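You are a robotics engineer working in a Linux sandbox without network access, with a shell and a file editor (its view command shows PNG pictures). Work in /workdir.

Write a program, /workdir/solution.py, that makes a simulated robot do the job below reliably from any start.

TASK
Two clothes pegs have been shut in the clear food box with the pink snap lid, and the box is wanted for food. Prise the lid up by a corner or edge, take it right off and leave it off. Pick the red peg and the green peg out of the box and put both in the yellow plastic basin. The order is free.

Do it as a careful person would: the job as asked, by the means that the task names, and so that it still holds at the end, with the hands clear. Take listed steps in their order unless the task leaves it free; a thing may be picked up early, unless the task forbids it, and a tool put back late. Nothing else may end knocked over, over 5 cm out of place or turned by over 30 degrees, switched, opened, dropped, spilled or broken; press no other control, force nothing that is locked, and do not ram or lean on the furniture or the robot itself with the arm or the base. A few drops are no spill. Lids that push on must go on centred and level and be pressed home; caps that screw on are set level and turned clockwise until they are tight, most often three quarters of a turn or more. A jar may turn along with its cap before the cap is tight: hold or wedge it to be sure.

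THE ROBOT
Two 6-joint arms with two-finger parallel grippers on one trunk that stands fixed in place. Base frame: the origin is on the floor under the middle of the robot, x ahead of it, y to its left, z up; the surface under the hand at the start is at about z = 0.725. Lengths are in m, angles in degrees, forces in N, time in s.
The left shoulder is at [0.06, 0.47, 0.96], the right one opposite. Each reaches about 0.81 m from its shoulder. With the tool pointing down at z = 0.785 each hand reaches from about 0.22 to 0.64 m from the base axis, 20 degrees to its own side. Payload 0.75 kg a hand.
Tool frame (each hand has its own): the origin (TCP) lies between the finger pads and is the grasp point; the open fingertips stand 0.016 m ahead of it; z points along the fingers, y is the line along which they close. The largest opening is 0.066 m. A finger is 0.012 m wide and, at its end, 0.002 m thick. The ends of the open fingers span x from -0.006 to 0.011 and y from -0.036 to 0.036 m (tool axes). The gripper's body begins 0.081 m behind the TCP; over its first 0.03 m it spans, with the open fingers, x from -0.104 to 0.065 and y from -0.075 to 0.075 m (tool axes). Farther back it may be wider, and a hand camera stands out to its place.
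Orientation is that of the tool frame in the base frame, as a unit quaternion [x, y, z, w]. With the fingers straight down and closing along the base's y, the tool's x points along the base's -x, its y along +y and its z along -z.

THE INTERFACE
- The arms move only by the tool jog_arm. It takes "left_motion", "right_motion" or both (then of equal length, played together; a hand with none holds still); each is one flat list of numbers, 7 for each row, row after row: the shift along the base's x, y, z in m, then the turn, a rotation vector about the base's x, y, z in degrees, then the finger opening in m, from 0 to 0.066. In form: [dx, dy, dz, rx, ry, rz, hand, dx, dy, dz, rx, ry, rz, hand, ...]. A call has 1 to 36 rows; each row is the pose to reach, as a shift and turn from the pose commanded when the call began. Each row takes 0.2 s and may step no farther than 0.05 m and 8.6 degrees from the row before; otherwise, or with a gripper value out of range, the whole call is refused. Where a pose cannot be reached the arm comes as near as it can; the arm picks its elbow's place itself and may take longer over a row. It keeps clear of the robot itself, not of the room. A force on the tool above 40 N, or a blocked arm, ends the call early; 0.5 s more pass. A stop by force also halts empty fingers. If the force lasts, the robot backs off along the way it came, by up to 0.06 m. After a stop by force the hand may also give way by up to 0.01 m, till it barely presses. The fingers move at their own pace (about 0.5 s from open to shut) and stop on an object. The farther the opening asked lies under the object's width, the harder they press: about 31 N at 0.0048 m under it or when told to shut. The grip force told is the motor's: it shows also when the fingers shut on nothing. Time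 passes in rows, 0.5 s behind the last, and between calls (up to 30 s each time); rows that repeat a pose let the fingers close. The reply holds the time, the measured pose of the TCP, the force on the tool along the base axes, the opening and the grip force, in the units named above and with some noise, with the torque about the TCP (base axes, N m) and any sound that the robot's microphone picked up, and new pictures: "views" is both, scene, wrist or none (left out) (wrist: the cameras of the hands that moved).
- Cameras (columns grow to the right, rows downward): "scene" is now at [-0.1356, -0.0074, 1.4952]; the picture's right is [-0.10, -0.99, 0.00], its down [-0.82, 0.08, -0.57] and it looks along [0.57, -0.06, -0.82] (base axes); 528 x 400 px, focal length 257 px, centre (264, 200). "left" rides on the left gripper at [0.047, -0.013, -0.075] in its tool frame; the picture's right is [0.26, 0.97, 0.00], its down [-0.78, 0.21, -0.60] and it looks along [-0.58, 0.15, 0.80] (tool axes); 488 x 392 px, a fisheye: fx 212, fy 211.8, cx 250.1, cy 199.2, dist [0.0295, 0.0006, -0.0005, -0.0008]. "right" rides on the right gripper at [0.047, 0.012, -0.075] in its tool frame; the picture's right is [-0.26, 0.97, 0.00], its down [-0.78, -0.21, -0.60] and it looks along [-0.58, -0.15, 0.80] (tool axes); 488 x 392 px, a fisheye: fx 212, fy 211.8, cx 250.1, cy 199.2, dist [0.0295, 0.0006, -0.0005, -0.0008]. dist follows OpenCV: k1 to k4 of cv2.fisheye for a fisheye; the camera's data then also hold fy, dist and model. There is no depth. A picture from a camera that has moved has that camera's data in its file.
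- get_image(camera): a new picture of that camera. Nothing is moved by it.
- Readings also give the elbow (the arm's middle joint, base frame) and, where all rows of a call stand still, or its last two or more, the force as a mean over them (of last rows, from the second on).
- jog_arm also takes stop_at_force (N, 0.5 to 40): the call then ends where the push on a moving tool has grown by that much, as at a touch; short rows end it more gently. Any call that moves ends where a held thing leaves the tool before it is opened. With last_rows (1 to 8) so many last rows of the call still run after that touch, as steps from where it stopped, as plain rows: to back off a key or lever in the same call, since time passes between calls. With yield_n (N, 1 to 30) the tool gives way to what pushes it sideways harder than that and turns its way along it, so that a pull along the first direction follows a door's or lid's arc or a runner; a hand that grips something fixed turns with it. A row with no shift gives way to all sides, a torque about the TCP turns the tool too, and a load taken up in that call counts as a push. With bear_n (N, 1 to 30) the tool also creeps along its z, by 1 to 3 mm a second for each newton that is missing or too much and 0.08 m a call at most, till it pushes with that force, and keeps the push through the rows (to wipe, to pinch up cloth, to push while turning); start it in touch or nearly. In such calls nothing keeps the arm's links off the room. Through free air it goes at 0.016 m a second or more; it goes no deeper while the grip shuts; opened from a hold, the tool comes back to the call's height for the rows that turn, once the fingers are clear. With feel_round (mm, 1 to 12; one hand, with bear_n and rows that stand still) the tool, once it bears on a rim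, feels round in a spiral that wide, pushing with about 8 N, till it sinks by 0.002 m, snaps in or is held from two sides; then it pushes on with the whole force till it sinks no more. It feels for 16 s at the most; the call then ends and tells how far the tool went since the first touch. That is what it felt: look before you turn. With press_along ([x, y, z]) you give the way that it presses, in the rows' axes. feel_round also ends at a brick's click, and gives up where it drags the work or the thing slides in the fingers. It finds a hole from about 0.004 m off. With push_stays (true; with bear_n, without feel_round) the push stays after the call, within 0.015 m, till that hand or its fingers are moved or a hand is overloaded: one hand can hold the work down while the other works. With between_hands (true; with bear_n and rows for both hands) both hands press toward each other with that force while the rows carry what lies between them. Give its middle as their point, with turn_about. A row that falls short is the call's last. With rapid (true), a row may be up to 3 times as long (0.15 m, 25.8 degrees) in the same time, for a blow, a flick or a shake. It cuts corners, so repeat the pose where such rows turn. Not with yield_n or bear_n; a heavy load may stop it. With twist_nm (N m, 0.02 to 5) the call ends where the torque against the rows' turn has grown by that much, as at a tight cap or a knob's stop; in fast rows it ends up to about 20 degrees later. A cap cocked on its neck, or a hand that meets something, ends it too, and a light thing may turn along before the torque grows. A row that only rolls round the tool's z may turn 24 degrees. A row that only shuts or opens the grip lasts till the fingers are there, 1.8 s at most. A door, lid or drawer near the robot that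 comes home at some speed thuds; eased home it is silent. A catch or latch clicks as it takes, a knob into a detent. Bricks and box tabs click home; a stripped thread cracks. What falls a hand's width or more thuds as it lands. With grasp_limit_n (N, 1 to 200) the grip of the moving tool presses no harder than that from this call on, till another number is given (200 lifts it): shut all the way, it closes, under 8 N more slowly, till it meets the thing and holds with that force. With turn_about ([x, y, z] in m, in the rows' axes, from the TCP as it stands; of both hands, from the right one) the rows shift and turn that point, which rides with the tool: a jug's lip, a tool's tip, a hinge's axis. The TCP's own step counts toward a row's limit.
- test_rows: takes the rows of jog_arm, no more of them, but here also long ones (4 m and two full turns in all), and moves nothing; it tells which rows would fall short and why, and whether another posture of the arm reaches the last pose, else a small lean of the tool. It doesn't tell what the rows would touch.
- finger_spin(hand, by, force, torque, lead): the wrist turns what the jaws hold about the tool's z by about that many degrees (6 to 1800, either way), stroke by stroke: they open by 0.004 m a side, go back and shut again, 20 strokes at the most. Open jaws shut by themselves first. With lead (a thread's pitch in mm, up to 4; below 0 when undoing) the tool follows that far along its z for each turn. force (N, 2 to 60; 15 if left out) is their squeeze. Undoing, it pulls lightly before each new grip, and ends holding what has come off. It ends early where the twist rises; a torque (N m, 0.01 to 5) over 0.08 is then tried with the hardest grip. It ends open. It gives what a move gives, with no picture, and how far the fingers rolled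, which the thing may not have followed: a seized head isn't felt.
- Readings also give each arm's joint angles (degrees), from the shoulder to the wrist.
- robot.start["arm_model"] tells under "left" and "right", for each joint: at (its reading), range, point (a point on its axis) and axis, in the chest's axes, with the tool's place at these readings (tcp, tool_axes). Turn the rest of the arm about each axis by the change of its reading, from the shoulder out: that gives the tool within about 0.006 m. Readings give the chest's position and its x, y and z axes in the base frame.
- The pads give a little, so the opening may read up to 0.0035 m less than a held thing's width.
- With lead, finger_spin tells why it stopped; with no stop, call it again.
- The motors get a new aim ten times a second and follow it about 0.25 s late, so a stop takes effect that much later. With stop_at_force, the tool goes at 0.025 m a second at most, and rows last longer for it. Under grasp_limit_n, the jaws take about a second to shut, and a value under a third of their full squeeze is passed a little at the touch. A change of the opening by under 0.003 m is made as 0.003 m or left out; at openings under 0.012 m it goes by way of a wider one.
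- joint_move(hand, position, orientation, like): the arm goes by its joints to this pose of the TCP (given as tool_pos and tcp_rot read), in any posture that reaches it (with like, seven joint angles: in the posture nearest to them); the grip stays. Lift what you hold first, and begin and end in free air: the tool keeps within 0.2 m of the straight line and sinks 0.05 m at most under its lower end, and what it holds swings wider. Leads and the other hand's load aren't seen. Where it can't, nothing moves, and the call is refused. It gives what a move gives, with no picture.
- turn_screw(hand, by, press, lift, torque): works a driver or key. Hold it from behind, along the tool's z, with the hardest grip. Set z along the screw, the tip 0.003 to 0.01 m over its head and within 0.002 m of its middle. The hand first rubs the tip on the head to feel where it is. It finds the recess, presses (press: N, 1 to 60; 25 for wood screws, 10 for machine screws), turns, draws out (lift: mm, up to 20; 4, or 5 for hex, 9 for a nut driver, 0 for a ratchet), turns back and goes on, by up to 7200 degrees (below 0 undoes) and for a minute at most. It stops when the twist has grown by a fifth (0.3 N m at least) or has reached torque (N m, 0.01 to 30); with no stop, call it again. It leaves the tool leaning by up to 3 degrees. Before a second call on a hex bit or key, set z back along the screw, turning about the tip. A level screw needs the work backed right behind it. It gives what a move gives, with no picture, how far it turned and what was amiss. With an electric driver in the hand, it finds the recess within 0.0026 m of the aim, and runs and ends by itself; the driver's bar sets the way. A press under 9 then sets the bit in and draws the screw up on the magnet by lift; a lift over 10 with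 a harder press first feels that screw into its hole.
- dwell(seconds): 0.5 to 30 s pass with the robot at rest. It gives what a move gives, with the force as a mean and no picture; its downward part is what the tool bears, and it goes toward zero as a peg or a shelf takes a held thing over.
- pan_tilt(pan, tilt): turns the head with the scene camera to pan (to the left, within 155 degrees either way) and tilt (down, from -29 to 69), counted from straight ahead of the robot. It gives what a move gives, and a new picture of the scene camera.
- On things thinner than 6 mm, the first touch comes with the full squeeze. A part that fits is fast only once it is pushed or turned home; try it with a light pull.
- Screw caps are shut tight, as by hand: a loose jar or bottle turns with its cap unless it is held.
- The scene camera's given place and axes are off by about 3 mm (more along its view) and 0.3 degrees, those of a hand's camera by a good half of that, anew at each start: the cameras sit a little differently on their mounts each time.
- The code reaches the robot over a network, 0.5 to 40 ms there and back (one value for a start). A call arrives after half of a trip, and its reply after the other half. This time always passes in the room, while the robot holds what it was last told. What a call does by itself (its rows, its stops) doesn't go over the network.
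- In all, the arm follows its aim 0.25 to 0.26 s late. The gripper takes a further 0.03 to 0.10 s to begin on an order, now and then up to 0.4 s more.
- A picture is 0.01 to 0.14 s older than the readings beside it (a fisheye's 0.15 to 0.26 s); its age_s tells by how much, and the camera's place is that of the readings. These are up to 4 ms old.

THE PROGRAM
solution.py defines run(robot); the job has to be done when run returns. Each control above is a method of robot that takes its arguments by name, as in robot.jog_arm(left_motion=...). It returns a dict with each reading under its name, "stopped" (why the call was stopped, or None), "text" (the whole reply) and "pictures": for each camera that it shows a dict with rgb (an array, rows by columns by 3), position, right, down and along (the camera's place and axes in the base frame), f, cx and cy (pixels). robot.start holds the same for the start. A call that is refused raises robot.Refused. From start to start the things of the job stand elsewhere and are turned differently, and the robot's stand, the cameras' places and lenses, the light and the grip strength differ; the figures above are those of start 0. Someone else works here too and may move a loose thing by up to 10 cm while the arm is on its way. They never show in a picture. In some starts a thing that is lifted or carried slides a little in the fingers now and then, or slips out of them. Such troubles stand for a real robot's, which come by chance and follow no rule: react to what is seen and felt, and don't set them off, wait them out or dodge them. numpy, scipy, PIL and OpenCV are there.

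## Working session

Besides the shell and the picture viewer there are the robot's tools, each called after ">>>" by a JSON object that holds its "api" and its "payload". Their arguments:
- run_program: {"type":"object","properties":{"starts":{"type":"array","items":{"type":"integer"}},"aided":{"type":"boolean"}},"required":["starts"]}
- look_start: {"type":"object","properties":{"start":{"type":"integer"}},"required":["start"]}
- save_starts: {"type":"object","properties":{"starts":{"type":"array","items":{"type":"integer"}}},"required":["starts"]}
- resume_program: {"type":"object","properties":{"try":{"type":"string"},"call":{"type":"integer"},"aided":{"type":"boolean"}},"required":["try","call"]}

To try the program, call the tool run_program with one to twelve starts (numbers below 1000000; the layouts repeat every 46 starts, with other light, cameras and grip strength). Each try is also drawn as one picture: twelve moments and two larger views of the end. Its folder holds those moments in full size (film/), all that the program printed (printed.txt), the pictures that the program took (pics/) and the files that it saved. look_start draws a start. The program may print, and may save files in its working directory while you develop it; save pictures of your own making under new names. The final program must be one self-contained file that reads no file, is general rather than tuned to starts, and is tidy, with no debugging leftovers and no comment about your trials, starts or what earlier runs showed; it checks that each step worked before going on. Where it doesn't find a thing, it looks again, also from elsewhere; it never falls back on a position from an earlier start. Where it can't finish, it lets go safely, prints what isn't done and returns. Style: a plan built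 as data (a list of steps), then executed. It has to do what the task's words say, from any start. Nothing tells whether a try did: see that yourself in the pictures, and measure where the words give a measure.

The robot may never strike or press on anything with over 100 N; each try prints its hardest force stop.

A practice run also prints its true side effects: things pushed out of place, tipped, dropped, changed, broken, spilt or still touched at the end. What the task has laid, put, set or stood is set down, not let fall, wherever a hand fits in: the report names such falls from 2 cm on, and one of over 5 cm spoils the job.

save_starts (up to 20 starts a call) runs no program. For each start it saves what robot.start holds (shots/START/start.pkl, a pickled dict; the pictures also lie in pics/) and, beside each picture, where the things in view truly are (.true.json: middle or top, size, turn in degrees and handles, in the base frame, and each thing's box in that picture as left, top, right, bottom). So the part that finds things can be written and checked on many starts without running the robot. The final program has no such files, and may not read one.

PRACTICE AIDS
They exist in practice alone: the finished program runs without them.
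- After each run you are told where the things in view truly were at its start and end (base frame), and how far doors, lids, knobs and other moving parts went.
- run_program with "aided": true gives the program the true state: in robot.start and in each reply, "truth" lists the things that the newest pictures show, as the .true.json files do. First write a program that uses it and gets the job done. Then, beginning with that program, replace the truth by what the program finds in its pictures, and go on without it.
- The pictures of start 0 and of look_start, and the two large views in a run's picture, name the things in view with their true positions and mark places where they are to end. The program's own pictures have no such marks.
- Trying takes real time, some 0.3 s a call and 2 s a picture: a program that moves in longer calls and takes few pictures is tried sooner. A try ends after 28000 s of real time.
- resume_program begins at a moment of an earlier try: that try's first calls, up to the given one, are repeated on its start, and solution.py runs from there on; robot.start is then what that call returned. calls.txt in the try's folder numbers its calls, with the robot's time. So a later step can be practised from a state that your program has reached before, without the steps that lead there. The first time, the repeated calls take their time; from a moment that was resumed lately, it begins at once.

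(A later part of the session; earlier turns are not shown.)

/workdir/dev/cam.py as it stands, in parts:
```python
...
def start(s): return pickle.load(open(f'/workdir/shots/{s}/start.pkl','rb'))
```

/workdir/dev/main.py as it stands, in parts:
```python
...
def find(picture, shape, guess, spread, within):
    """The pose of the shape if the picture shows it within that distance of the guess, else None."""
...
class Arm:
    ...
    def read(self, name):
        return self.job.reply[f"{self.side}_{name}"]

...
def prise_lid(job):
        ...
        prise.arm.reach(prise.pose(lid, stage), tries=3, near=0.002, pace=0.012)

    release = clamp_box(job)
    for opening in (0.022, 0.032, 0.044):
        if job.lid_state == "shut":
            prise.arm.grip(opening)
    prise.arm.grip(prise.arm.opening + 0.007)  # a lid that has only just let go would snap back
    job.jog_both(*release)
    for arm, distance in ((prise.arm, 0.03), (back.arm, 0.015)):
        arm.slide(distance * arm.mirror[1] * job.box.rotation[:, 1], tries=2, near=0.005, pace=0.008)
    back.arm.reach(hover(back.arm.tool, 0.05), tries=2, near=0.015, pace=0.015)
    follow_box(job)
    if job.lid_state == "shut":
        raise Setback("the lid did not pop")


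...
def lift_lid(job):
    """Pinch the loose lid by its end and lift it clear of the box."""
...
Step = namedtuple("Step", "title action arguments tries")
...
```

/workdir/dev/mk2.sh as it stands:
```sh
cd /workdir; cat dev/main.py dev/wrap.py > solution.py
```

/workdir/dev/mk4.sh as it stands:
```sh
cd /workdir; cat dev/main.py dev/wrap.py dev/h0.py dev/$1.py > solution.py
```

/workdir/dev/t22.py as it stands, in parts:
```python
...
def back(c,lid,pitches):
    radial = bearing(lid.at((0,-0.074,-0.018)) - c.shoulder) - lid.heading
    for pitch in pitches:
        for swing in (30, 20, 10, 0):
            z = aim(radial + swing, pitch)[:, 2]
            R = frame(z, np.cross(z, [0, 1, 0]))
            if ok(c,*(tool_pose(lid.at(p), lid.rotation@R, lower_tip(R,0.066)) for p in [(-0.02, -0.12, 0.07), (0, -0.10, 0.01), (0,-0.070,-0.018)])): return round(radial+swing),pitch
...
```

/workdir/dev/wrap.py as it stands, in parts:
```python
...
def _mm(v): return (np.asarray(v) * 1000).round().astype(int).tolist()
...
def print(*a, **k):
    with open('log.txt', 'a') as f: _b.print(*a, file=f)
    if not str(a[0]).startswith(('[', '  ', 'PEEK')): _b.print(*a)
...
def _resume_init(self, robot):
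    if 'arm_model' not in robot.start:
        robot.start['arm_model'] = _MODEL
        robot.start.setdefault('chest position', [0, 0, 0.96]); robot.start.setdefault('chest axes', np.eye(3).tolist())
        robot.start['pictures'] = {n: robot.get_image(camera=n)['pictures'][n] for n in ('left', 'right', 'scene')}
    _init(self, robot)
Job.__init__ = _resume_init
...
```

```bash
cd /workdir && grep -n -B14 -A22 "snap" runs/048_start28/log.txt | cut -c1-190; echo ......; grep -n -B10 -A60 "snap" runs/049_start126/log.txt | grep -v "swing<\|travel<" | cut -c1-150 | head -70; ls runs | grep -c .; ls -d runs/048* runs/049*
```

```text
31-[29.9] relax<clamp_box r [2, 0, 9] -> [427, 199, 809] F [-6, -17, 3] 0.0659 q   
32-[31.2] jog_both<clamp_box l [-3, -7, 0] -> [459, 313, 783] F [6, 6, 2] 0.0078 q   
33-[31.2] jog_both<clamp_box r [-9, 8, 9] -> [428, 200, 811] F [-2, -10, 1] 0.0659 q   
34-[32.5] jog_both<clamp_box l [-3, -7, 0] -> [459, 313, 783] F [5, 13, 4] 0.0076 q   
35-[32.5] jog_both<clamp_box r [-9, 8, 9] -> [429, 200, 813] F [-4, -28, 2] 0.0659 q   
36-[33.9] jog_both<clamp_box l [-1, -3, 0] -> [459, 313, 783] F [3, 17, 1] 0.0073 q   
37-[33.9] jog_both<clamp_box r [-4, 3, 4] -> [430, 199, 815] F [-5, -33, 4] 0.0659 q   
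38-  CLAMP [-3. 19.  0.] [[3.0, 17.0, 1.0], [-5.0, -33.0, 4.0]]
39-clamp [450,238,816]90/0 [451,238,818]91/2 [-3. 19.] [3, 1, 6] [17, 33]
40-[35.4] grip<_g l [0, 0, 0] -> [460, 313, 784] F [1, 16, 3] 0.021 q  pop 
41-left 0.022 0.021 loose [451,238,821]91/2
42-[36.7] jog_both<prise_lid l [8, 16, 0] -> [458, 312, 783] F [0, 1, 2] 0.0223 q   
43-[36.7] jog_both<prise_lid r [21, -18, -21] -> [429, 198, 810] F [6, 15, -1] 0.0659 q   
44-[38.2] slide<prise_lid l [5, 32, 1] -> [458, 342, 782] F [-9, -3, 7] 0.0225 q   
45:[39.8] prise_lid<<module> r [-28, -29, 40] -> [402, 168, 830] F [8, 22, -10] 0.0659 q  snap 
46-[41.5] travel<park l [-3, 0, 166] -> [457, 343, 941] F [1, 0, -8] 0.0225 q   
47-[44.9] travel<park l JM -> [314, 569, 970] F [-10, -6, -6] 0.0225 q [-21, -14, 119, 0, 75, -21]  
48-[45.8] travel<park l [3, 1, 4] -> [316, 570, 974] F [-10, -4, -7] 0.0225 q   
49-[47.4] travel<park r [1, 2, 114] -> [403, 175, 937] F [0, -1, -9] 0.0659 q   
50-[49.8] travel<park r JM -> [319, -570, 966] F [13, -4, 1] 0.0659 q [-21, -12, 118, 0, 75, -21]  
51-[50.7] travel<park r [-3, 1, 11] -> [316, -570, 976] F [11, -3, -1] 0.0659 q   
52-  PIC #6 scene box [449, 237, 789] 92 0 | peg [440, 231, 769] 92 0 | basin [455, -56, 751] -170 0 | peg [464, 252, 769] 92 0 | lid [449, 236, 817] 91 0 | peg [651, 430, 730] 90 0
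53-   FIND #6 basin ([451, -51, 778], [-0.6, -5.9, 0.9], 'moved', [-49, -51, 2]) 0.1
54-   FIND #6 lid ([450, 237, 817], [0.9, -1.0, 1.7], 'moved', [-50, 237, 1]) 0.0
55-Done: the lid is off and both pegs are in the basin.
......
50-[51.5] relax<clamp_box r [2, 1, 9] -> [398, 211, 809] F [-6, -20, 5] 0.0661 q   
51-[52.8] jog_both<clamp_box l [-3, -5, -1] -> [413, 355, 788] F [-3, 13, 10] 0.008 q   
52-[52.8] jog_both<clamp_box r [-9, 7, 8] -> [397, 212, 809] F [3, 6, -3] 0.0661 q   
53-[54.1] jog_both<clamp_box l [-3, -5, -1] -> [413, 356, 787] F [2, 22, 8] 0.008 q   
54-[54.1] jog_both<clamp_box r [-9, 7, 9] -> [398, 213, 815] F [-3, -26, 4] 0.0661 q   
55-  CLAMP [ 1. 21.  0.] [[2.0, 22.0, 8.0], [-3.0, -26.0, 4.0]]
56-[55.7] grip<prise_lid l [0, 0, 0] -> [414, 356, 787] F [0, 22, 8] 0.022 q  pop 
57-[57.1] jog_both<prise_lid l [6, 11, 1] -> [410, 353, 786] F [1, 4, 4] 0.022 q   
58-[57.1] jog_both<prise_lid r [18, -14, -17] -> [402, 209, 808] F [-1, -7, 3] 0.0661 q   
59-[58.4] slide<prise_lid l [4, 33, 1] -> [409, 380, 787] F [-6, -4, 5] 0.022 q   
60:[59.9] prise_lid<<module> r [-29, -29, 38] -> [372, 178, 832] F [6, 21, -10] 0.0661 q  snap 
67-  PIC #8 scene 
68-   FIND #8 basin ([354, 72, 781], [-7.6, -4.5, 132.0], 'moved', [-146, 72, 5]) 0.1
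69-   FIND #8 lid ([404, 266, 818], [1.2, -1.2, 1.0], 'moved', [-96, 266, 2]) 0.0
72-[76.6] look<see_lid l [0, 0, 0] -> [403, 158, 865] F [4, -6, 5] 0.05 q   
73-  PIC #9 left 
74-   FIND #9 lid ([398, 269, 820], [0.1, 2.7, 0.6], 'moved', [-6, 3, 2]) 0.1
75-[78.8] shift_box<return_box l [-6, 16, -77] -> [395, 171, 789] F [3, -5, 5] 0.05 q   
76-[79.7] shift_box<return_box l [3, -3, 1] -> [395, 172, 787] F [-10, 10, 3] 0.05 q   
77-[80.6] shift_box<return_box l [2, -2, 2] -> [398, 169, 788] F [-16, 19, 2] 0.05 q   
78-[84.9] shift_box<return_box l [0, 88, 13] -> [395, 257, 791] F [14, -15, -6] 0.05 q   
79-[85.8] slide<shift_box l [-2, -16, -12] -> [397, 244, 791] F [-12, 14, 3] 0.05 q   
80-[87.0] shift_box<return_box l [5, -31, 56] -> [400, 216, 831] F [-2, 3, -6] 0.05 q   
84-  PIC #10 scene 
85-   FIND #10 basin ([354, 71, 780], [-8.4, -3.8, 143.1], 'moved', [-146, 71, 4]) 0.1
86-   FIND #10 lid ([401, 330, 818], [1.4, -1.4, 7.7], 'moved', [-99, 330, 2]) 0.0
89-[97.3] look<see_lid l [0, 0, 0] -> [381, 456, 883] F [0, 0, 5] 0.0318 q   
90-  PIC #11 left 
91-   FIND #11 lid ([415, 337, 825], [-1.5, -2.1, 8.1], 'moved', [14, 7, 7]) 0.1
92-[98.9] lift_lid<remove_lid l [20, -21, -58] -> [398, 434, 824] F [-9, -4, 8] 0.0318 q   
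93-[99.8] lift_lid<remove_lid l [6, 4, 11] -> [401, 435, 824] F [-4, -3, -7] 0.0318 q   
94-[100.7] lift_lid<remove_lid l [-1, 0, 2] -> [402, 435, 827] F [-4, -4, -8] 0.0318 q   
95-[102.4] lift_lid<remove_lid l [-1, -31, 1] -> [405, 410, 830] F [10, 7, -11] 0.0318 q   
96-[103.3] lift_lid<remove_lid l [-5, -4, -11] -> [403, 406, 828] F [5, 4, 3] 0.0318 q   
97-[104.2] lift_lid<remove_lid l [3, 3, -1] -> [403, 406, 825] F [-7, -4, 6] 0.0318 q   
98-[105.8] grip<lift_lid l [0, 0, 0] -> [403, 406, 825] F [-8, -6, 7] 0.0091 q   
99-[107.7] slide<lift_lid l [-1, 0, 68] -> [403, 408, 884] F [12, 4, -12] 0.0084 q   
100-[110.7] lay_lid<remove_lid l [-1, 253, -8] -> [400, 658, 879] F [-13, -16, 3] 0.0084 q   
101-[113.0] lay_lid<remove_lid l [-1, 0, -92] -> [398, 659, 791] F [-12, -12, 10] 0.0098 q   
102-[113.9] lay_lid<remove_lid l [6, 4, 11] -> [399, 660, 789] F [-1, 2, -4] 0.0098 q   
103-[114.8] lay_lid<remove_lid l [0, -2, 3] -> [400, 660, 789] F [9, 14, -8] 0.0098 q   
104-[116.3] grip<lay_lid l [0, 0, 0] -> [401, 660, 788] F [13, 16, -10] 0.0157 q   
105-[117.7] lay_lid<remove_lid l [0, -2, -13] -> [403, 663, 784] F [9, 16, 3] 0.0171 q   
106-[119.5] lay_lid<remove_lid l [1, -2, -20] -> [407, 665, 767] F [4, 6, 5] 0.0157 q   
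107-[121.0] lay_lid<remove_lid l [-1, -3, -8] -> [401, 657, 742] F [12, 13, -10] 0.0157 q   
108-[122.5] grip<lay_lid l [0, 0, 0] -> [400, 656, 742] F [8, 8, -7] 0.0259 q   
109-[124.0] slide<lay_lid l [-4, 25, -7] -> [400, 682, 749] F [-12, -15, 6] 0.0259 q   
113-  PIC #12 scene 
114-   FIND #12 basin ([354, 71, 780], [-8.1, -4.0, 139.6], 'moved', [-146, 71, 4]) 0.1
115-   FIND #12 lid ([390, 531, 781], [1.6, 0.1, 2.1], 'moved', [-110, 531, 5]) 0.0
118-[134.2] look<pick_peg l [0, 0, 0] -> [402, 329, 892] F [4, 0, 6] 0.0259 q   
119-  PIC #13 left 
120-   FIND #13 green peg None 0.0
126
runs/048_start0
runs/048_start17
runs/048_start28
runs/048_start36
runs/048_start44
runs/048_start5
runs/049_start100
runs/049_start115
runs/049_start119
runs/049_start126
runs/049_start129
runs/049_start146
```

```bash
cd /workdir && tail -12 runs/048_start28/calls.txt; cat dev/h0.py; cat > dev/h14.py <<'E'
def truth(job, tag):
    for cam in ('scene', 'left', 'right'):
        T = job.robot.get_image(camera=cam).get('truth') or []
        s = ' | '.join(f"{t['name'].split()[-1]} {_mm(t['centre'])} {t.get('yaw'):.0f} {t.get('tilt')} {t.get('foot_top_z')}" for t in T if t['name'] in ('lid', 'food box'))
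        if s: print(tag, cam, s)
def test(job):
    job.left.opening = job.left.read('opening')
    truth(job, 'before')
    job.lid_state = 'loose'
    lift_lid(job)
    truth(job, 'lifted')
PLAN = [Step("find", survey, (), 1), Step("test", test, (), 1)]
E
sh dev/mk4.sh h14
```

```text
31 35.4 s jog_arm
32 35.4 s get_image
33 36.7 s jog_arm
34 38.2 s jog_arm
35 39.8 s jog_arm
36 41.5 s jog_arm
37 44.9 s joint_move
38 45.8 s jog_arm
39 47.4 s jog_arm
40 49.8 s joint_move
41 50.7 s jog_arm
42 51.7 s pan_tilt

def tl(job):
    T = job.robot.get_image(camera='scene')['truth']
    return ''.join(f"{_mm(t['centre'])}{t['yaw']:.0f}/{t['tilt']}" for t in T if t['name'] == 'lid').replace(', ', ',') or '?'
```

>>> {"api": "resume_program", "payload": {"try": "048_start28", "call": 42, "aided": true}}

```text
start 28: the program crashed; ended at 58 s after 8 calls; force stops 0; side effects: none; picture: runs/068_start28/film.png
truly, at the start (base frame, m): food box middle [0.45, 0.236, 0.789], turned 90.0 degrees; plastic basin middle [0.455, -0.056, 0.751], turned -170.0 degrees; lid middle [0.45, 0.236, 0.816], turned 90.0 degrees; round chopping board middle [0.47, 0.236, 0.742], turned 90.0 degrees; clothes peg middle [0.651, 0.43, 0.73], turned 90.0 degrees; clothes peg jaw middle [0.651, 0.441, 0.73], turned to -0.0 degrees (shut 0.0, open 26.0)
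truly, at the end (base frame, m): food box middle [0.449, 0.237, 0.789], turned 92.0 degrees; clothes peg middle [0.44, 0.231, 0.769], turned 92.0 degrees; plastic basin middle [0.455, -0.056, 0.751], turned -170.0 degrees; clothes peg middle [0.464, 0.252, 0.769], turned 92.0 degrees; lid middle [0.449, 0.236, 0.817], turned 91.0 degrees; clothes peg jaw middle [0.464, 0.262, 0.769], turned to -0.0 degrees (shut 0.0, open 26.0); clothes peg jaw middle [0.44, 0.241, 0.769], turned to -0.0 degrees (shut 0.0, open 26.0); round chopping board middle [0.47, 0.236, 0.742], turned 90.0 degrees; tea cup middle [0.552, -0.569, 0.781], turned 90.0 degrees; tea cup middle [0.558, -0.645, 0.781], turned 90.0 degrees; tea cup middle [0.623, -0.648, 0.781], turned 90.0 degrees; garlic clove middle [0.536, -0.77, 0.732], turned 111.0 degrees; teapot lid middle [0.718, -0.616, 0.888], turned -120.0 degrees; garlic clove middle [0.577, -0.772, 0.732], turned 161.0 degrees; tea tray middle [0.665, -0.5, 0.742], turned 87.0 degrees; stone pestle middle [0.634, -0.799, 0.8], turned 90.0 degrees
truly, parts that move: clothes peg jaw turns from 0 (shut) to 26 (open) degrees: -0 at the start, -0 to -0 on the way, -0 at the end; clothes peg jaw turns from 0 (shut) to 26 (open) degrees: -0 at the start, -0 to -0 on the way, -0 at the end; clothes peg jaw turns from 0 (shut) to 26 (open) degrees: -0 at the start, -0 to -0 on the way, -0 at the end
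before scene box [449, 237, 789] 92 0 [0.76, 0.817] | lid [449, 236, 817] 91 0 [0.813, 0.822]
before left box [449, 237, 789] 92 0 [0.76, 0.817] | lid [449, 236, 817] 91 0 [0.813, 0.822]
before right box [449, 237, 789] 92 0 [0.76, 0.817] | lid [449, 236, 817] 91 0 [0.813, 0.822]
Traceback (most recent call last):
  File "solution.py", line 1194, in run
    if not carry_out(job, step):
           ~~~~~~~~~^^^^^^^^^^^
  File "solution.py", line 1184, in carry_out
    step.action(job, *step.arguments)
    ~~~~~~~~~~~^^^^^^^^^^^^^^^^^^^^^^
  File "solution.py", line 1267, in test
    lift_lid(job)
    ~~~~~~~~^^^^^
  File "solution.py", line 895, in lift_lid
    lid = see_lid(left, job.lid, HAND_SPREAD, 0.05)
  File "solution.py", line 707, in see_lid
    lid = find(arm.look(), LID, expected, spread, within)
               ~~~~~~~~^^
  File "solution.py", line 559, in look
    picture = self.job.picture("get_image", self.side, camera=self.side)
  File "solution.py", line 1223, in _log_picture
    r = self.send(control, **a); p = Picture(r['pictures'][name], self.gains[name]); _state['n'] += 1; p.n = _state['n']
                                                                  ~~~~~~~~~~^^^^^^
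KeyError: 'left'
```

```bash
cd /workdir && python3 - <<'E'
s=open('dev/wrap.py').read()
s=s.replace("""        robot.start['pictures'] = {n: robot.get_image(camera=n)['pictures'][n] for n in ('left', 'right', 'scene')}
""","""    if len(robot.start.get('pictures') or ()) < 3:
        robot.start['pictures'] = {n: robot.get_image(camera=n)['pictures'][n] for n in ('left', 'right', 'scene')}
""")
open('dev/wrap.py','w').write(s)
E
sh dev/mk4.sh h14
```

```text
(no output)
```

>>> {"api": "resume_program", "payload": {"try": "048_start28", "call": 42, "aided": true}}

```text
start 28: the program ran to its end; ended at 65 s after 18 calls; force stops 0; side effects: food box was pushed out of place; food box/cap is still touched; picture: runs/069_start28/film.png
truly, at the start (base frame, m): food box middle [0.45, 0.236, 0.789], turned 90.0 degrees; plastic basin middle [0.455, -0.056, 0.751], turned -170.0 degrees; lid middle [0.45, 0.236, 0.816], turned 90.0 degrees; round chopping board middle [0.47, 0.236, 0.742], turned 90.0 degrees; clothes peg middle [0.651, 0.43, 0.73], turned 90.0 degrees; clothes peg jaw middle [0.651, 0.441, 0.73], turned to -0.0 degrees (shut 0.0, open 26.0)
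truly, at the end (base frame, m): food box middle [0.452, 0.238, 0.847], turned 93.0 degrees; clothes peg middle [0.443, 0.235, 0.827], turned 93.0 degrees; plastic basin middle [0.455, -0.056, 0.751], turned -170.0 degrees; clothes peg middle [0.467, 0.256, 0.83], turned 93.0 degrees; clothes peg jaw middle [0.466, 0.267, 0.831], turned to -0.0 degrees (shut 0.0, open 26.0); lid middle [0.452, 0.234, 0.876], turned 92.0 degrees; clothes peg jaw middle [0.442, 0.245, 0.829], turned to -0.0 degrees (shut 0.0, open 26.0); round chopping board middle [0.47, 0.236, 0.742], turned 90.0 degrees; tea cup middle [0.552, -0.569, 0.781], turned 90.0 degrees; tea cup middle [0.558, -0.645, 0.781], turned 90.0 degrees; tea cup middle [0.623, -0.648, 0.781], turned 90.0 degrees; garlic clove middle [0.536, -0.77, 0.732], turned 111.0 degrees; teapot lid middle [0.718, -0.616, 0.888], turned -120.0 degrees; garlic clove middle [0.577, -0.772, 0.732], turned 161.0 degrees; tea tray middle [0.665, -0.5, 0.742], turned 87.0 degrees; stone pestle middle [0.634, -0.799, 0.8], turned 90.0 degrees
truly, parts that move: clothes peg jaw turns from 0 (shut) to 26 (open) degrees: -0 at the start, -0 to -0 on the way, -0 at the end; clothes peg jaw turns from 0 (shut) to 26 (open) degrees: -0 at the start, -0 to -0 on the way, -0 at the end; clothes peg jaw turns from 0 (shut) to 26 (open) degrees: -0 at the start, -0 to -0 on the way, -0 at the end; clothes peg jaw turns from 0 (shut) to 26 (open) degrees: -0 at the start, -0 to -0 on the way, -0 at the end; clothes peg jaw turns from 0 (shut) to 26 (open) degrees: -0 at the start, -0 to -0 on the way, -0 at the end; clothes peg jaw turns from 0 (shut) to 26 (open) degrees: -0 at the start, -0 to -0 on the way, -0 at the end; clothes peg jaw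 turns from 0 (shut) to 26 (open) degrees: -0 at the start, -0 to -0 on the way, -0 at the end
before scene box [449, 237, 789] 92 0 [0.76, 0.817] | lid [449, 236, 817] 91 0 [0.813, 0.822]
before left box [449, 237, 789] 92 0 [0.76, 0.817] | lid [449, 236, 817] 91 0 [0.813, 0.822]
before right box [449, 237, 789] 92 0 [0.76, 0.817] | lid [449, 236, 817] 91 0 [0.813, 0.822]
lifted scene box [452, 238, 847] 93 7 [0.809, 0.885] | lid [452, 234, 876] 92 7 [0.86, 0.891]
lifted left box [452, 238, 847] 93 7 [0.809, 0.885] | lid [452, 234, 876] 92 7 [0.86, 0.891]
lifted right box [452, 238, 847] 93 7 [0.809, 0.885] | lid [452, 234, 876] 92 7 [0.86, 0.891]
Done: the lid is off and both pegs are in the basin.
```

```bash
cd /workdir && python3 - <<'E'
import glob,re,collections
C=collections.Counter()
for f in sorted(glob.glob('runs/*/log.txt')):
    if int(f[5:8])<40: continue
    L=open(f).read().splitlines()
    for i,l in enumerate(L):
        if l.startswith('[') and ' pop' in l and ' l ' in l:
            out=None; snap=False; parked=False; op=None
            for m in L[i+1:i+60]:
                if 'snap' in m: snap=True; break
                if 'park' in m: parked=True
                g=re.search(r'slide<prise_lid l .*\] (0\.\d+) q',m)
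                if g: op=g.group(1)
                g=re.search(r'lid \[(\d+), (-?\d+), (\d+)\] (-?\d+) (\d+)',m)
                b=re.search(r'box \[(\d+), (-?\d+), (\d+)\] (-?\d+) (\d+)',m)
                if g and b and parked and 'PIC' in m:
                    g=list(map(int,g.groups())); b=list(map(int,b.groups()))
                    out=(g[0]-b[0],g[1]-b[1],g[2],g[3]-b[3],g[4]); break
            if out or snap: print(f[5:-8],op,'SNAP' if snap else out, end=' ;  ')
E
```

```text
042_start3 0.0216 (0, -1, 817, -1, 0) ;  043_start1 0.0445 (0, -3, 820, 1, 2) ;  048_start28 0.0225 SNAP ;  049_start100 None SNAP ;  049_start126 0.022 SNAP ;  055_start119 None SNAP ;  056_start119 None SNAP ;  057_start100 0.0216 (0, 0, 817, 0, 0) ;  057_start100 0.04 (1, 1, 817, -1, 0) ;  057_start100 None (0, 0, 817, -1, 0) ;  057_start119 0.0218 (0, 0, 817, -1, 0) ;  057_start119 0.0297 (1, -4, 819, -2, 3) ;  057_start28 0.0384 (0, 0, 817, -1, 0) ;  061_start28 0.0325 (0, 0, 817, -1, 0) ;  061_start34 0.0222 (0, 0, 817, 0, 0) ;  061_start8 None SNAP ;  065_start12 0.0221 (0, -1, 817, -1, 0) ;  065_start12 0.0286 (0, 0, 817, -1, 0) ;  065_start12 0.0224 (0, 0, 817, 0, 0) ;  065_start12 0.0292 (0, 0, 817, -1, 0) ;  065_start28 0.0218 (0, 0, 817, -2, 0) ;  065_start28 0.0393 (0, 0, 817, 0, 0) ;  065_start28 0.0218 (0, 0, 817, -1, 0) ;  065_start28 0.029 (0, 0, 817, -1, 0) ;  065_start38 0.0287 (0, 0, 817, 1, 0) ;  065_start38 0.0287 (0, 0, 817, 0, 0) ;  066_start23 0.0293 (-3, -6, 821, 2, 4) ;  066_start38 0.0293 (0, 1, 817, -1, 0) ;  066_start38 0.0287 (0, 1, 817, 1, 0) ;  066_start38 0.0293 (0, -1, 817, -1, 0) ;  066_start38 0.0293 (0, 0, 817, -1, 0) ;  066_start44 0.0289 (0, 0, 817, 0, 0) ;  066_start44 0.0286 (0, 1, 817, -1, 0) ;  066_start44 0.0294 (0, 1, 817, -1, 0) ;  066_start45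 0.029 (-1, -2, 820, 0, 2) ;  066_start8 0.0287 (0, -1, 817, -1, 0) ;  066_start8 0.0392 (0, 1, 817, -1, 0) ;  066_start8 0.0385 (0, 1, 817, 0, 0) ;  067_start17 0.0284 (-1, -2, 820, 1, 2) ;  067_start17 0.029 SNAP ;  067_start31 0.0286 (0, 0, 817, 0, 0) ;  067_start31 0.0294 (0, 0, 817, 0, 0) ;  067_start31 0.0292 (0, -1, 817, 0, 0) ;  067_start36 0.0286 (0, 0, 817, -1, 0) ;  067_start44 0.0289 (0, -1, 817, 1, 0) ;  067_start44 0.0294 (0, -2, 819, -1, 2) ;  067_start8 0.0287 (-1, -2, 820, -1, 2) ;  067_start8 0.0283 (0, 0, 817, 1, 0) ;  067_start8 0.0508 (0, 0, 817, 0, 0) ;  
```

```bash
cd /workdir && python3 - <<'E'
s=open('dev/main.py').read()
s=s.replace("for arm, distance in ((prise.arm, 0.03), (back.arm, 0.015)):","for arm, distance in ((back.arm, 0.015), (prise.arm, 0.03)):")
open('dev/main.py','w').write(s)
E
sh dev/mk2.sh; cat > dev/sm.py <<'E'
import sys,glob,re
for d in sorted(glob.glob(f'runs/{sys.argv[1]}_start*')):
    L=open(d+'/log.txt').read().splitlines()
    ev=[]
    for l in L:
        if l.startswith('['):
            t=l[1:l.find(']')]
            for w in ('pop','snap','thud','click','stopped','would meet',"can't take"):
                if w in l[l.find(' q'):] and (not ev or ev[-1]!=f'{w}@{t}'): ev.append(f'{w}@{t}')
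        elif not l.startswith(' '): ev.append('"'+l[:90]+'"')
    print(d[5:], *ev)
E
```

```text
(no output)
```

>>> {"api": "run_program", "payload": {"starts": [238,258,264,266,231,232,240,244], "aided": true}}

```text
start 238: the program ran to its end; ended at 247 s after 175 calls; force stops 0; side effects: none; picture: runs/070_start238/film.png
truly, at the start (base frame, m): food box middle [0.4, 0.294, 0.789], turned 90.0 degrees; plastic basin middle [0.409, 0.039, 0.751], turned -100.0 degrees; lid middle [0.4, 0.294, 0.816], turned 90.0 degrees; round chopping board middle [0.42, 0.294, 0.742], turned 90.0 degrees; clothes peg middle [0.601, 0.488, 0.73], turned 90.0 degrees; clothes peg jaw middle [0.601, 0.499, 0.73], turned to -0.0 degrees (shut 0.0, open 26.0)
truly, at the end (base frame, m): food box middle [0.372, 0.3, 0.789], turned 89.0 degrees; plastic basin middle [0.409, 0.039, 0.751], turned -100.0 degrees; clothes peg middle [0.388, 0.315, 0.77], turned 89.0 degrees; tea cup middle [0.501, -0.569, 0.781], turned 90.0 degrees; tea cup middle [0.508, -0.645, 0.781], turned 90.0 degrees; lid middle [0.372, 0.3, 0.817], turned 90.0 degrees; clothes peg jaw middle [0.388, 0.325, 0.77], turned to -0.0 degrees (shut 0.0, open 26.0); tea cup middle [0.572, -0.648, 0.781], turned 90.0 degrees; clothes peg jaw middle [0.364, 0.305, 0.77], turned to -0.0 degrees (shut 0.0, open 26.0); teapot lid middle [0.668, -0.616, 0.888], turned -120.0 degrees; round chopping board middle [0.42, 0.294, 0.742], turned 90.0 degrees; tea tray middle [0.615, -0.5, 0.742], turned 87.0 degrees; teapot middle [0.669, -0.613, 0.818], turned -120.0 degrees; stone pestle middle [0.584, -0.799, 0.8], turned 90.0 degrees
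truly, parts that move: clothes peg jaw turns from 0 (shut) to 26 (open) degrees: -0 at the start, -0 to -0 on the way, -0 at the end; clothes peg jaw turns from 0 (shut) to 26 (open) degrees: -0 at the start, -0 to -0 on the way, -0 at the end; clothes peg jaw turns from 0 (shut) to 26 (open) degrees: -0 at the start, -0 to -0 on the way, -0 at the end; clothes peg jaw turns from 0 (shut) to 26 (open) degrees: -0 at the start, -0 to -0 on the way, -0 at the end; clothes peg jaw turns from 0 (shut) to 26 (open) degrees: -0 at the start, -0 to -0 on the way, -0 at the end; clothes peg jaw turns from 0 (shut) to 26 (open) degrees: -0 at the start, -0 to -0 on the way, -0 at the end; clothes peg jaw turns from 0 (shut) to 26 (open) degrees: -0 at the start, -0 to -0 on the way, -0 at the end; clothes peg jaw turns from 0 (shut) to 26 (open) degrees: -0 at the start, -0 to -0 on the way, -0 at the end
take the lid off: the fingers did not get the loose lid
take the lid off: the fingers did not get the loose lid
take the lid off: the fingers did not get the loose lid
take the lid off: the fingers did not get the loose lid
take the lid off: the fingers did not get the loose lid
take the lid off: the fingers did not get the loose lid
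Not done: take the lid off; put the green peg in the basin; put the red peg in the basin; check the basin; clear the hands

start 258: the program ran to its end; ended at 122 s after 88 calls; force stops 0; side effects: food box/cap is still touched; picture: runs/070_start258/film.png
truly, at the start (base frame, m): food box middle [0.45, 0.236, 0.789], turned 90.0 degrees; plastic basin middle [0.455, -0.056, 0.751], turned -170.0 degrees; lid middle [0.45, 0.236, 0.816], turned 90.0 degrees; round chopping board middle [0.47, 0.236, 0.742], turned 90.0 degrees; clothes peg middle [0.651, 0.43, 0.73], turned 90.0 degrees; clothes peg jaw middle [0.651, 0.441, 0.73], turned to -0.0 degrees (shut 0.0, open 26.0)
truly, at the end (base frame, m): food box middle [0.455, 0.254, 0.789], turned 92.0 degrees; clothes peg middle [0.448, 0.249, 0.769], turned 91.0 degrees; plastic basin middle [0.455, -0.056, 0.751], turned -170.0 degrees; clothes peg middle [0.47, 0.27, 0.769], turned 90.0 degrees; lid middle [0.386, 0.635, 0.952], turned -146.0 degrees; tea cup middle [0.552, -0.569, 0.781], turned 90.0 degrees; tea cup middle [0.558, -0.645, 0.781], turned 90.0 degrees; tea cup middle [0.623, -0.648, 0.781], turned 90.0 degrees; garlic clove middle [0.536, -0.77, 0.732], turned 111.0 degrees; clothes peg jaw middle [0.47, 0.281, 0.769], turned to -0.0 degrees (shut 0.0, open 26.0); clothes peg jaw middle [0.447, 0.26, 0.769], turned to -0.0 degrees (shut 0.0, open 26.0); teapot lid middle [0.718, -0.616, 0.888], turned -120.0 degrees; garlic clove middle [0.577, -0.772, 0.732], turned 161.0 degrees; tea tray middle [0.665, -0.5, 0.742], turned 87.0 degrees; garlic clove middle [0.575, -0.805, 0.732], turned -174.0 degrees; stone pestle middle [0.634, -0.799, 0.8], turned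 90.0 degrees
truly, parts that move: clothes peg jaw turns from 0 (shut) to 26 (open) degrees: -0 at the start, -0 to -0 on the way, -0 at the end; clothes peg jaw turns from 0 (shut) to 26 (open) degrees: -0 at the start, -0 to -0 on the way, -0 at the end; clothes peg jaw turns from 0 (shut) to 26 (open) degrees: -0 at the start, -0 to -0 on the way, -0 at the end; clothes peg jaw turns from 0 (shut) to 26 (open) degrees: -0 at the start, -0 to -0 on the way, -0 at the end; clothes peg jaw turns from 0 (shut) to 26 (open) degrees: -0 at the start, -0 to -0 on the way, -0 at the end; clothes peg jaw turns from 0 (shut) to 26 (open) degrees: -0 at the start, -0 to -0 on the way, -0 at the end; clothes peg jaw turns from 0 (shut) to 26 (open) degrees: -0 at the start, -0 to -0 on the way, -0 at the end; clothes peg jaw turns from 0 (shut) to 26 (open) degrees: -0 at the start, -0 to -0 on the way, -0 at the end
prise the lid up: the lid and the basin are not both in sight
prise the lid up: the lid and the basin are not both in sight
prise the lid up: the lid and the basin are not both in sight
prise the lid up: the lid and the basin are not both in sight
prise the lid up: the lid and the basin are not both in sight
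prise the lid up: the lid and the basin are not both in sight
prise the lid up: the lid and the basin are not both in sight
Not done: prise the lid up; push the box back; take the lid off; put the green peg in the basin; put the red peg in the basin; check the basin; clear the hands

start 264: the program ran to its end; ended at 301 s after 208 calls; force stops 1, the hardest at 40 N; side effects: basin was pushed out of place; food box was pushed out of place; picture: runs/070_start264/film.png
truly, at the start (base frame, m): food box middle [0.4, 0.331, 0.789], turned 90.0 degrees; plastic basin middle [0.36, 0.072, 0.751], turned -71.0 degrees; lid middle [0.4, 0.331, 0.816], turned 90.0 degrees; round chopping board middle [0.42, 0.331, 0.742], turned 90.0 degrees; clothes peg middle [0.601, 0.525, 0.73], turned 90.0 degrees; clothes peg jaw middle [0.601, 0.536, 0.73], turned to -0.0 degrees (shut 0.0, open 26.0)
truly, at the end (base frame, m): food box middle [0.276, 0.226, 0.772], turned 135.0 degrees; plastic basin middle [0.438, 0.094, 0.751], turned 7.0 degrees; tea cup middle [0.508, -0.595, 0.781], turned 90.0 degrees; tea cup middle [0.502, -0.519, 0.781], turned 90.0 degrees; tea cup middle [0.573, -0.598, 0.781], turned 90.0 degrees; garlic clove middle [0.486, -0.72, 0.732], turned 111.0 degrees; round chopping board middle [0.42, 0.331, 0.742], turned 90.0 degrees; garlic clove middle [0.527, -0.722, 0.732], turned 161.0 degrees; teapot lid middle [0.668, -0.566, 0.888], turned -120.0 degrees; stone pestle middle [0.584, -0.749, 0.8], turned 90.0 degrees; garlic clove middle [0.525, -0.755, 0.732], turned -174.0 degrees; clothes peg jaw middle [0.601, 0.536, 0.73], turned to -0.0 degrees (shut 0.0, open 26.0); clothes peg middle [0.601, 0.525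, 0.73], turned 90.0 degrees; teapot middle [0.67, -0.563, 0.818], turned -120.0 degrees; tea tray middle [0.615, -0.45, 0.742], turned 87.0 degrees; lid middle [0.267, 0.217, 0.797], turned 135.0 degrees
truly, parts that move: clothes peg jaw turns from 0 (shut) to 26 (open) degrees: -0 at the start, -0 to -0 on the way, -0 at the end; clothes peg jaw turns from 0 (shut) to 26 (open) degrees: -0 at the start, -0 to -0 on the way, -0 at the end; clothes peg jaw turns from 0 (shut) to 26 (open) degrees: -0 at the start, -0 to -0 on the way, -0 at the end; clothes peg jaw turns from 0 (shut) to 26 (open) degrees: -0 at the start, -0 to -0 on the way, -0 at the end; clothes peg jaw turns from 0 (shut) to 26 (open) degrees: -0 at the start, -0 to -0 on the way, -0 at the end; clothes peg jaw turns from 0 (shut) to 26 (open) degrees: -0 at the start, -0 to -0 on the way, -0 at the end; clothes peg jaw turns from 0 (shut) to 26 (open) degrees: -0 at the start, -0 to -0 on the way, -0 at the end; clothes peg jaw turns from 0 (shut) to 26 (open) degrees: -0 at the start, -0 to -0 on the way, -0 at the end
prise the lid up: the lid did not pop
prise the lid up: stopped in row 3 (right hand): the force on the tool passed its limit at 40 N (the readings are from after the stop); the commanded pose is now the measured one
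prise the lid up: the left hand does not see the lid where it was
prise the lid up: the left hand does not see the lid where it was
prise the lid up: the left hand does not see the lid where it was
prise the lid up: the left hand does not see the lid where it was
prise the lid up: the left hand does not see the lid where it was
Not done: prise the lid up; push the box back; take the lid off; put the green peg in the basin; put the red peg in the basin; check the basin; clear the hands

start 266: the program ran to its end; ended at 562 s after 430 calls; force stops 0; side effects: food box was pushed out of place; picture: runs/070_start266/film.png
truly, at the start (base frame, m): food box middle [0.4, 0.336, 0.789], turned 90.0 degrees; plastic basin middle [0.483, -0.014, 0.751], turned -139.0 degrees; lid middle [0.4, 0.336, 0.816], turned 90.0 degrees; round chopping board middle [0.42, 0.336, 0.742], turned 90.0 degrees; clothes peg middle [0.601, 0.53, 0.73], turned 90.0 degrees; clothes peg jaw middle [0.601, 0.541, 0.73], turned to -0.0 degrees (shut 0.0, open 26.0)
truly, at the end (base frame, m): food box middle [0.327, 0.337, 0.789], turned 105.0 degrees; plastic basin middle [0.483, -0.014, 0.751], turned -139.0 degrees; clothes peg middle [0.338, 0.355, 0.769], turned 105.0 degrees; tea cup middle [0.501, -0.519, 0.781], turned 90.0 degrees; tea cup middle [0.508, -0.595, 0.781], turned 90.0 degrees; lid middle [0.327, 0.337, 0.817], turned 104.0 degrees; clothes peg jaw middle [0.335, 0.365, 0.769], turned to -0.0 degrees (shut 0.0, open 26.0); clothes peg jaw middle [0.317, 0.34, 0.769], turned to -0.0 degrees (shut 0.0, open 26.0); tea cup middle [0.572, -0.598, 0.781], turned 90.0 degrees; garlic clove middle [0.485, -0.72, 0.732], turned 111.0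 degrees; round chopping board middle [0.42, 0.336, 0.742], turned 90.0 degrees; garlic clove middle [0.484, -0.754, 0.732], turned 136.0 degrees; garlic clove middle [0.526, -0.722, 0.732], turned 161.0 degrees; teapot lid middle [0.668, -0.566, 0.888], turned -120.0 degrees; stone pestle middle [0.584, -0.749, 0.8], turned 90.0 degrees; garlic clove middle [0.525, -0.756, 0.732], turned -174.0 degrees
truly, parts that move: clothes peg jaw turns from 0 (shut) to 26 (open) degrees: -0 at the start, -0 to -0 on the way, -0 at the end; clothes peg jaw turns from 0 (shut) to 26 (open) degrees: -0 at the start, -0 to -0 on the way, -0 at the end; clothes peg jaw turns from 0 (shut) to 26 (open) degrees: -0 at the start, -0 to -0 on the way, -0 at the end; clothes peg jaw turns from 0 (shut) to 26 (open) degrees: -0 at the start, -0 to -0 on the way, -0 at the end; clothes peg jaw turns from 0 (shut) to 26 (open) degrees: -0 at the start, -0 to -0 on the way, -0 at the end; clothes peg jaw turns from 0 (shut) to 26 (open) degrees: -0 at the start, -0 to -0 on the way, -0 at the end; clothes peg jaw turns from 0 (shut) to 26 (open) degrees: -0 at the start, -0 to -0 on the way, -0 at the end; clothes peg jaw turns from 0 (shut) to 26 (open) degrees: -0 at the start, -0 to -0 on the way, -0 at the end
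prise the lid up: the lid did not pop
take the lid off: the fingers did not get the loose lid
take the lid off: the fingers did not get the loose lid
take the lid off: the fingers did not get the loose lid
take the lid off: the fingers did not get the loose lid
take the lid off: the fingers did not get the loose lid
take the lid off: the fingers did not get the loose lid
Not done: take the lid off; put the green peg in the basin; put the red peg in the basin; check the basin; clear the hands

start 231: the program ran to its end; ended at 292 s after 229 calls; force stops 1, the hardest at 40 N; side effects: none; picture: runs/070_start231/film.png
truly, at the start (base frame, m): food box middle [0.408, 0.1, 0.789], turned 90.0 degrees; plastic basin middle [0.443, -0.183, 0.751], turned 169.0 degrees; lid middle [0.408, 0.1, 0.816], turned 90.0 degrees; round chopping board middle [0.428, 0.1, 0.742], turned 90.0 degrees; clothes peg middle [0.609, 0.294, 0.73], turned 90.0 degrees; clothes peg jaw middle [0.609, 0.305, 0.73], turned to -0.0 degrees (shut 0.0, open 26.0)
truly, at the end (base frame, m): food box middle [0.42, 0.079, 0.789], turned 88.0 degrees; clothes peg middle [0.442, -0.198, 0.743], turned 180.0 degrees; plastic basin middle [0.448, -0.184, 0.751], turned 168.0 degrees; clothes peg middle [0.445, -0.172, 0.743], turned 178.0 degrees; tea cup middle [0.451, -0.569, 0.781], turned 90.0 degrees; tea cup middle [0.458, -0.645, 0.781], turned 90.0 degrees; tea cup middle [0.522, -0.648, 0.781], turned 90.0 degrees; teapot lid middle [0.618, -0.616, 0.888], turned -120.0 degrees; garlic clove middle [0.435, -0.77, 0.732], turned 111.0 degrees; lid middle [0.319, 0.335, 0.73], turned 85.0 degrees; tea tray middle [0.565, -0.5, 0.742], turned 87.0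 degrees; teapot middle [0.619, -0.613, 0.818], turned -120.0 degrees; garlic clove middle [0.434, -0.804, 0.732], turned 136.0 degrees; stone pestle middle [0.534, -0.799, 0.8], turned 90.0 degrees
truly, parts that move: clothes peg jaw turns from 0 (shut) to 26 (open) degrees: -0 at the start, -0 to -0 on the way, -0 at the end; clothes peg jaw turns from 0 (shut) to 26 (open) degrees: -0 at the start, -0 to -0 on the way, -0 at the end; clothes peg jaw turns from 0 (shut) to 26 (open) degrees: -0 at the start, -0 to -0 on the way, -0 at the end; clothes peg jaw turns from 0 (shut) to 26 (open) degrees: -0 at the start, -0 to -0 on the way, -0 at the end; clothes peg jaw turns from 0 (shut) to 26 (open) degrees: -0 at the start, -0 to -0 on the way, -0 at the end; clothes peg jaw turns from 0 (shut) to 26 (open) degrees: -0 at the start, -0 to -0 on the way, -0 at the end; clothes peg jaw turns from 0 (shut) to 26 (open) degrees: -0 at the start, -0 to -0 on the way, -0 at the end; clothes peg jaw turns from 0 (shut) to 26 (open) degrees: -0 at the start, -0 to -0 on the way, -0 at the end
put the red peg in the basin: stopped in row 7 (right hand): the force on the tool passed its limit at 40 N (the readings are from after the stop); the commanded pose is now the measured one
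Done: the lid is off and both pegs are in the basin.

start 232: the program ran to its end; ended at 330 s after 262 calls; force stops 8, the hardest at 40 N; side effects: none; picture: runs/070_start232/film.png
truly, at the start (base frame, m): food box middle [0.4, 0.109, 0.789], turned 90.0 degrees; plastic basin middle [0.384, -0.127, 0.751], turned -9.0 degrees; lid middle [0.4, 0.109, 0.816], turned 90.0 degrees; round chopping board middle [0.42, 0.109, 0.742], turned 90.0 degrees; clothes peg middle [0.601, 0.303, 0.73], turned 90.0 degrees; clothes peg jaw middle [0.601, 0.314, 0.73], turned to -0.0 degrees (shut 0.0, open 26.0)
truly, at the end (base frame, m): food box middle [0.422, 0.11, 0.789], turned 91.0 degrees; clothes peg middle [0.413, 0.101, 0.769], turned 87.0 degrees; plastic basin middle [0.384, -0.127, 0.751], turned -9.0 degrees; clothes peg middle [0.283, -0.075, 0.73], turned 97.0 degrees; tea cup middle [0.501, -0.519, 0.781], turned 90.0 degrees; tea cup middle [0.508, -0.595, 0.781], turned 90.0 degrees; tea cup middle [0.572, -0.598, 0.781], turned 90.0 degrees; lid middle [0.404, 0.364, 0.73], turned 92.0 degrees; teapot lid middle [0.668, -0.566, 0.888], turned -120.0 degrees; stone pestle middle [0.584, -0.749, 0.8], turned 90.0 degrees; teapot middle [0.669, -0.563, 0.818], turned -120.0 degrees; tea tray middle [0.615, -0.45, 0.742], turned 87.0 degrees
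truly, parts that move: clothes peg jaw turns from 0 (shut) to 26 (open) degrees: -0 at the start, -0 to -0 on the way, -0 at the end; clothes peg jaw turns from 0 (shut) to 26 (open) degrees: -0 at the start, -0 to -0 on the way, -0 at the end; clothes peg jaw turns from 0 (shut) to 26 (open) degrees: -0 at the start, -0 to -0 on the way, -0 at the end; clothes peg jaw turns from 0 (shut) to 26 (open) degrees: -0 at the start, -0 to -0 on the way, -0 at the end; clothes peg jaw turns from 0 (shut) to 26 (open) degrees: -0 at the start, -0 to -0 on the way, -0 at the end; clothes peg jaw turns from 0 (shut) to 26 (open) degrees: -0 at the start, -0 to -0 on the way, -0 at the end; clothes peg jaw turns from 0 (shut) to 26 (open) degrees: -0 at the start, -0 to -0 on the way, -0 at the end; clothes peg jaw turns from 0 (shut) to 26 (open) degrees: -0 at the start, -0 to -0 on the way, -0 at the end
put the green peg in the basin: stopped in row 7 (right hand): the force on the tool passed its limit at 40 N (the readings are from after the stop); the commanded pose is now the measured one
put the green peg in the basin: stopped in row 6 (right hand): the force on the tool passed its limit at 40 N (the readings are from after the stop); the commanded pose is now the measured one
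put the green peg in the basin: stopped in row 6 (right hand): the force on the tool passed its limit at 40 N (the readings are from after the stop); the commanded pose is now the measured one
put the green peg in the basin: stopped in row 7 (right hand): the force on the tool passed its limit at 40 N (the readings are from after the stop); the commanded pose is now the measured one
put the green peg in the basin: stopped in row 7 (right hand): the force on the tool passed its limit at 40 N (the readings are from after the stop); the commanded pose is now the measured one
put the green peg in the basin: stopped in row 6 (right hand): the force on the tool passed its limit at 40 N (the readings are from after the stop); the commanded pose is now the measured one
put the green peg in the basin: stopped in row 1 (right hand): the force on the tool passed its limit at 40 N (the readings are from after the stop); the commanded pose is now the measured one
put the green peg in the basin: stopped in row 6 (right hand): the force on the tool passed its limit at 40 N (the readings are from after the stop); the commanded pose is now the measured one
Not done: put the green peg in the basin; put the red peg in the basin; check the basin; clear the hands

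start 240: the program ran to its end; ended at 304 s after 236 calls; force stops 1, the hardest at 40 N; side effects: none; picture: runs/070_start240/film.png
truly, at the start (base frame, m): food box middle [0.526, 0.1, 0.789], turned 90.0 degrees; plastic basin middle [0.456, -0.176, 0.751], turned -143.0 degrees; lid middle [0.526, 0.1, 0.816], turned 90.0 degrees; round chopping board middle [0.546, 0.1, 0.742], turned 90.0 degrees
truly, at the end (base frame, m): food box middle [0.535, 0.093, 0.789], turned 92.0 degrees; clothes peg middle [0.452, -0.197, 0.734], turned 94.0 degrees; plastic basin middle [0.455, -0.177, 0.751], turned -144.0 degrees; clothes peg middle [0.451, -0.171, 0.734], turned 93.0 degrees; tea cup middle [0.551, -0.569, 0.781], turned 90.0 degrees; tea cup middle [0.558, -0.645, 0.781], turned 90.0 degrees; lid middle [0.416, 0.318, 0.73], turned 93.0 degrees; tea cup middle [0.622, -0.648, 0.781], turned 90.0 degrees; garlic clove middle [0.535, -0.77, 0.732], turned 111.0 degrees; teapot lid middle [0.718, -0.616, 0.888], turned -120.0 degrees; garlic clove middle [0.576, -0.772, 0.732], turned 161.0 degrees; tea tray middle [0.665, -0.5, 0.742], turned 87.0 degrees; garlic clove middle [0.575, -0.806, 0.732], turned -174.0 degrees; stone pestle middle [0.634, -0.799, 0.8], turned 90.0 degrees; teapot middle [0.719, -0.613, 0.818], turned -120.0 degrees
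truly, parts that move: clothes peg jaw turns from 0 (shut) to 26 (open) degrees: -0 at the start, -0 to -0 on the way, -0 at the end; clothes peg jaw turns from 0 (shut) to 26 (open) degrees: -0 at the start, -0 to -0 on the way, -0 at the end; clothes peg jaw turns from 0 (shut) to 26 (open) degrees: -0 at the start, -0 to -0 on the way, -0 at the end; clothes peg jaw turns from 0 (shut) to 26 (open) degrees: -0 at the start, -0 to -0 on the way, -0 at the end; clothes peg jaw turns from 0 (shut) to 26 (open) degrees: -0 at the start, -0 to -0 on the way, -0 at the end; clothes peg jaw turns from 0 (shut) to 26 (open) degrees: -0 at the start, -0 to -0 on the way, -0 at the end; clothes peg jaw turns from 0 (shut) to 26 (open) degrees: -0 at the start, -0 to -0 on the way, -0 at the end; clothes peg jaw turns from 0 (shut) to 26 (open) degrees: -0 at the start, -0 to -0 on the way, -0 at the end
put the green peg in the basin: stopped in row 6 (right hand): the force on the tool passed its limit at 40 N (the readings are from after the stop); the commanded pose is now the measured one
Done: the lid is off and both pegs are in the basin.

start 244: the program ran to its end; ended at 287 s after 223 calls; force stops 0; side effects: none; picture: runs/070_start244/film.png
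truly, at the start (base frame, m): food box middle [0.513, 0.1, 0.789], turned 90.0 degrees; plastic basin middle [0.572, -0.186, 0.751], turned -117.0 degrees; lid middle [0.513, 0.1, 0.816], turned 90.0 degrees; round chopping board middle [0.533, 0.1, 0.742], turned 90.0 degrees
truly, at the end (base frame, m): food box middle [0.53, 0.1, 0.789], turned 91.0 degrees; clothes peg middle [0.567, -0.203, 0.734], turned 88.0 degrees; plastic basin middle [0.574, -0.185, 0.751], turned -118.0 degrees; tea cup middle [0.551, -0.569, 0.781], turned 90.0 degrees; tea cup middle [0.558, -0.645, 0.781], turned 90.0 degrees; lid middle [0.406, 0.318, 0.73], turned 95.0 degrees; tea cup middle [0.622, -0.648, 0.781], turned 90.0 degrees; teapot lid middle [0.718, -0.616, 0.888], turned -120.0 degrees; garlic clove middle [0.576, -0.772, 0.732], turned 161.0 degrees; tea tray middle [0.665, -0.5, 0.742], turned 87.0 degrees; stone pestle middle [0.634, -0.799, 0.8], turned 90.0 degrees; teapot middle [0.719, -0.613, 0.818], turned -120.0 degrees
truly, parts that move: clothes peg jaw turns from 0 (shut) to 26 (open) degrees: -0 at the start, -0 to -0 on the way, -0 at the end; clothes peg jaw turns from 0 (shut) to 26 (open) degrees: -0 at the start, -0 to -0 on the way, -0 at the end; clothes peg jaw turns from 0 (shut) to 26 (open) degrees: -0 at the start, -0 to -0 on the way, -0 at the end; clothes peg jaw turns from 0 (shut) to 26 (open) degrees: -0 at the start, -0 to -0 on the way, -0 at the end; clothes peg jaw turns from 0 (shut) to 26 (open) degrees: -0 at the start, -0 to -0 on the way, -0 at the end; clothes peg jaw turns from 0 (shut) to 26 (open) degrees: -0 at the start, -0 to -0 on the way, -0 at the end; clothes peg jaw turns from 0 (shut) to 26 (open) degrees: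 -0 at the start, -0 to -0 on the way, -0 at the end; clothes peg jaw turns from 0 (shut) to 26 (open) degrees: -0 at the start, -0 to -0 on the way, -0 at the end
take the lid off: the fingers did not get the loose lid
Done: the lid is off and both pegs are in the basin.
```

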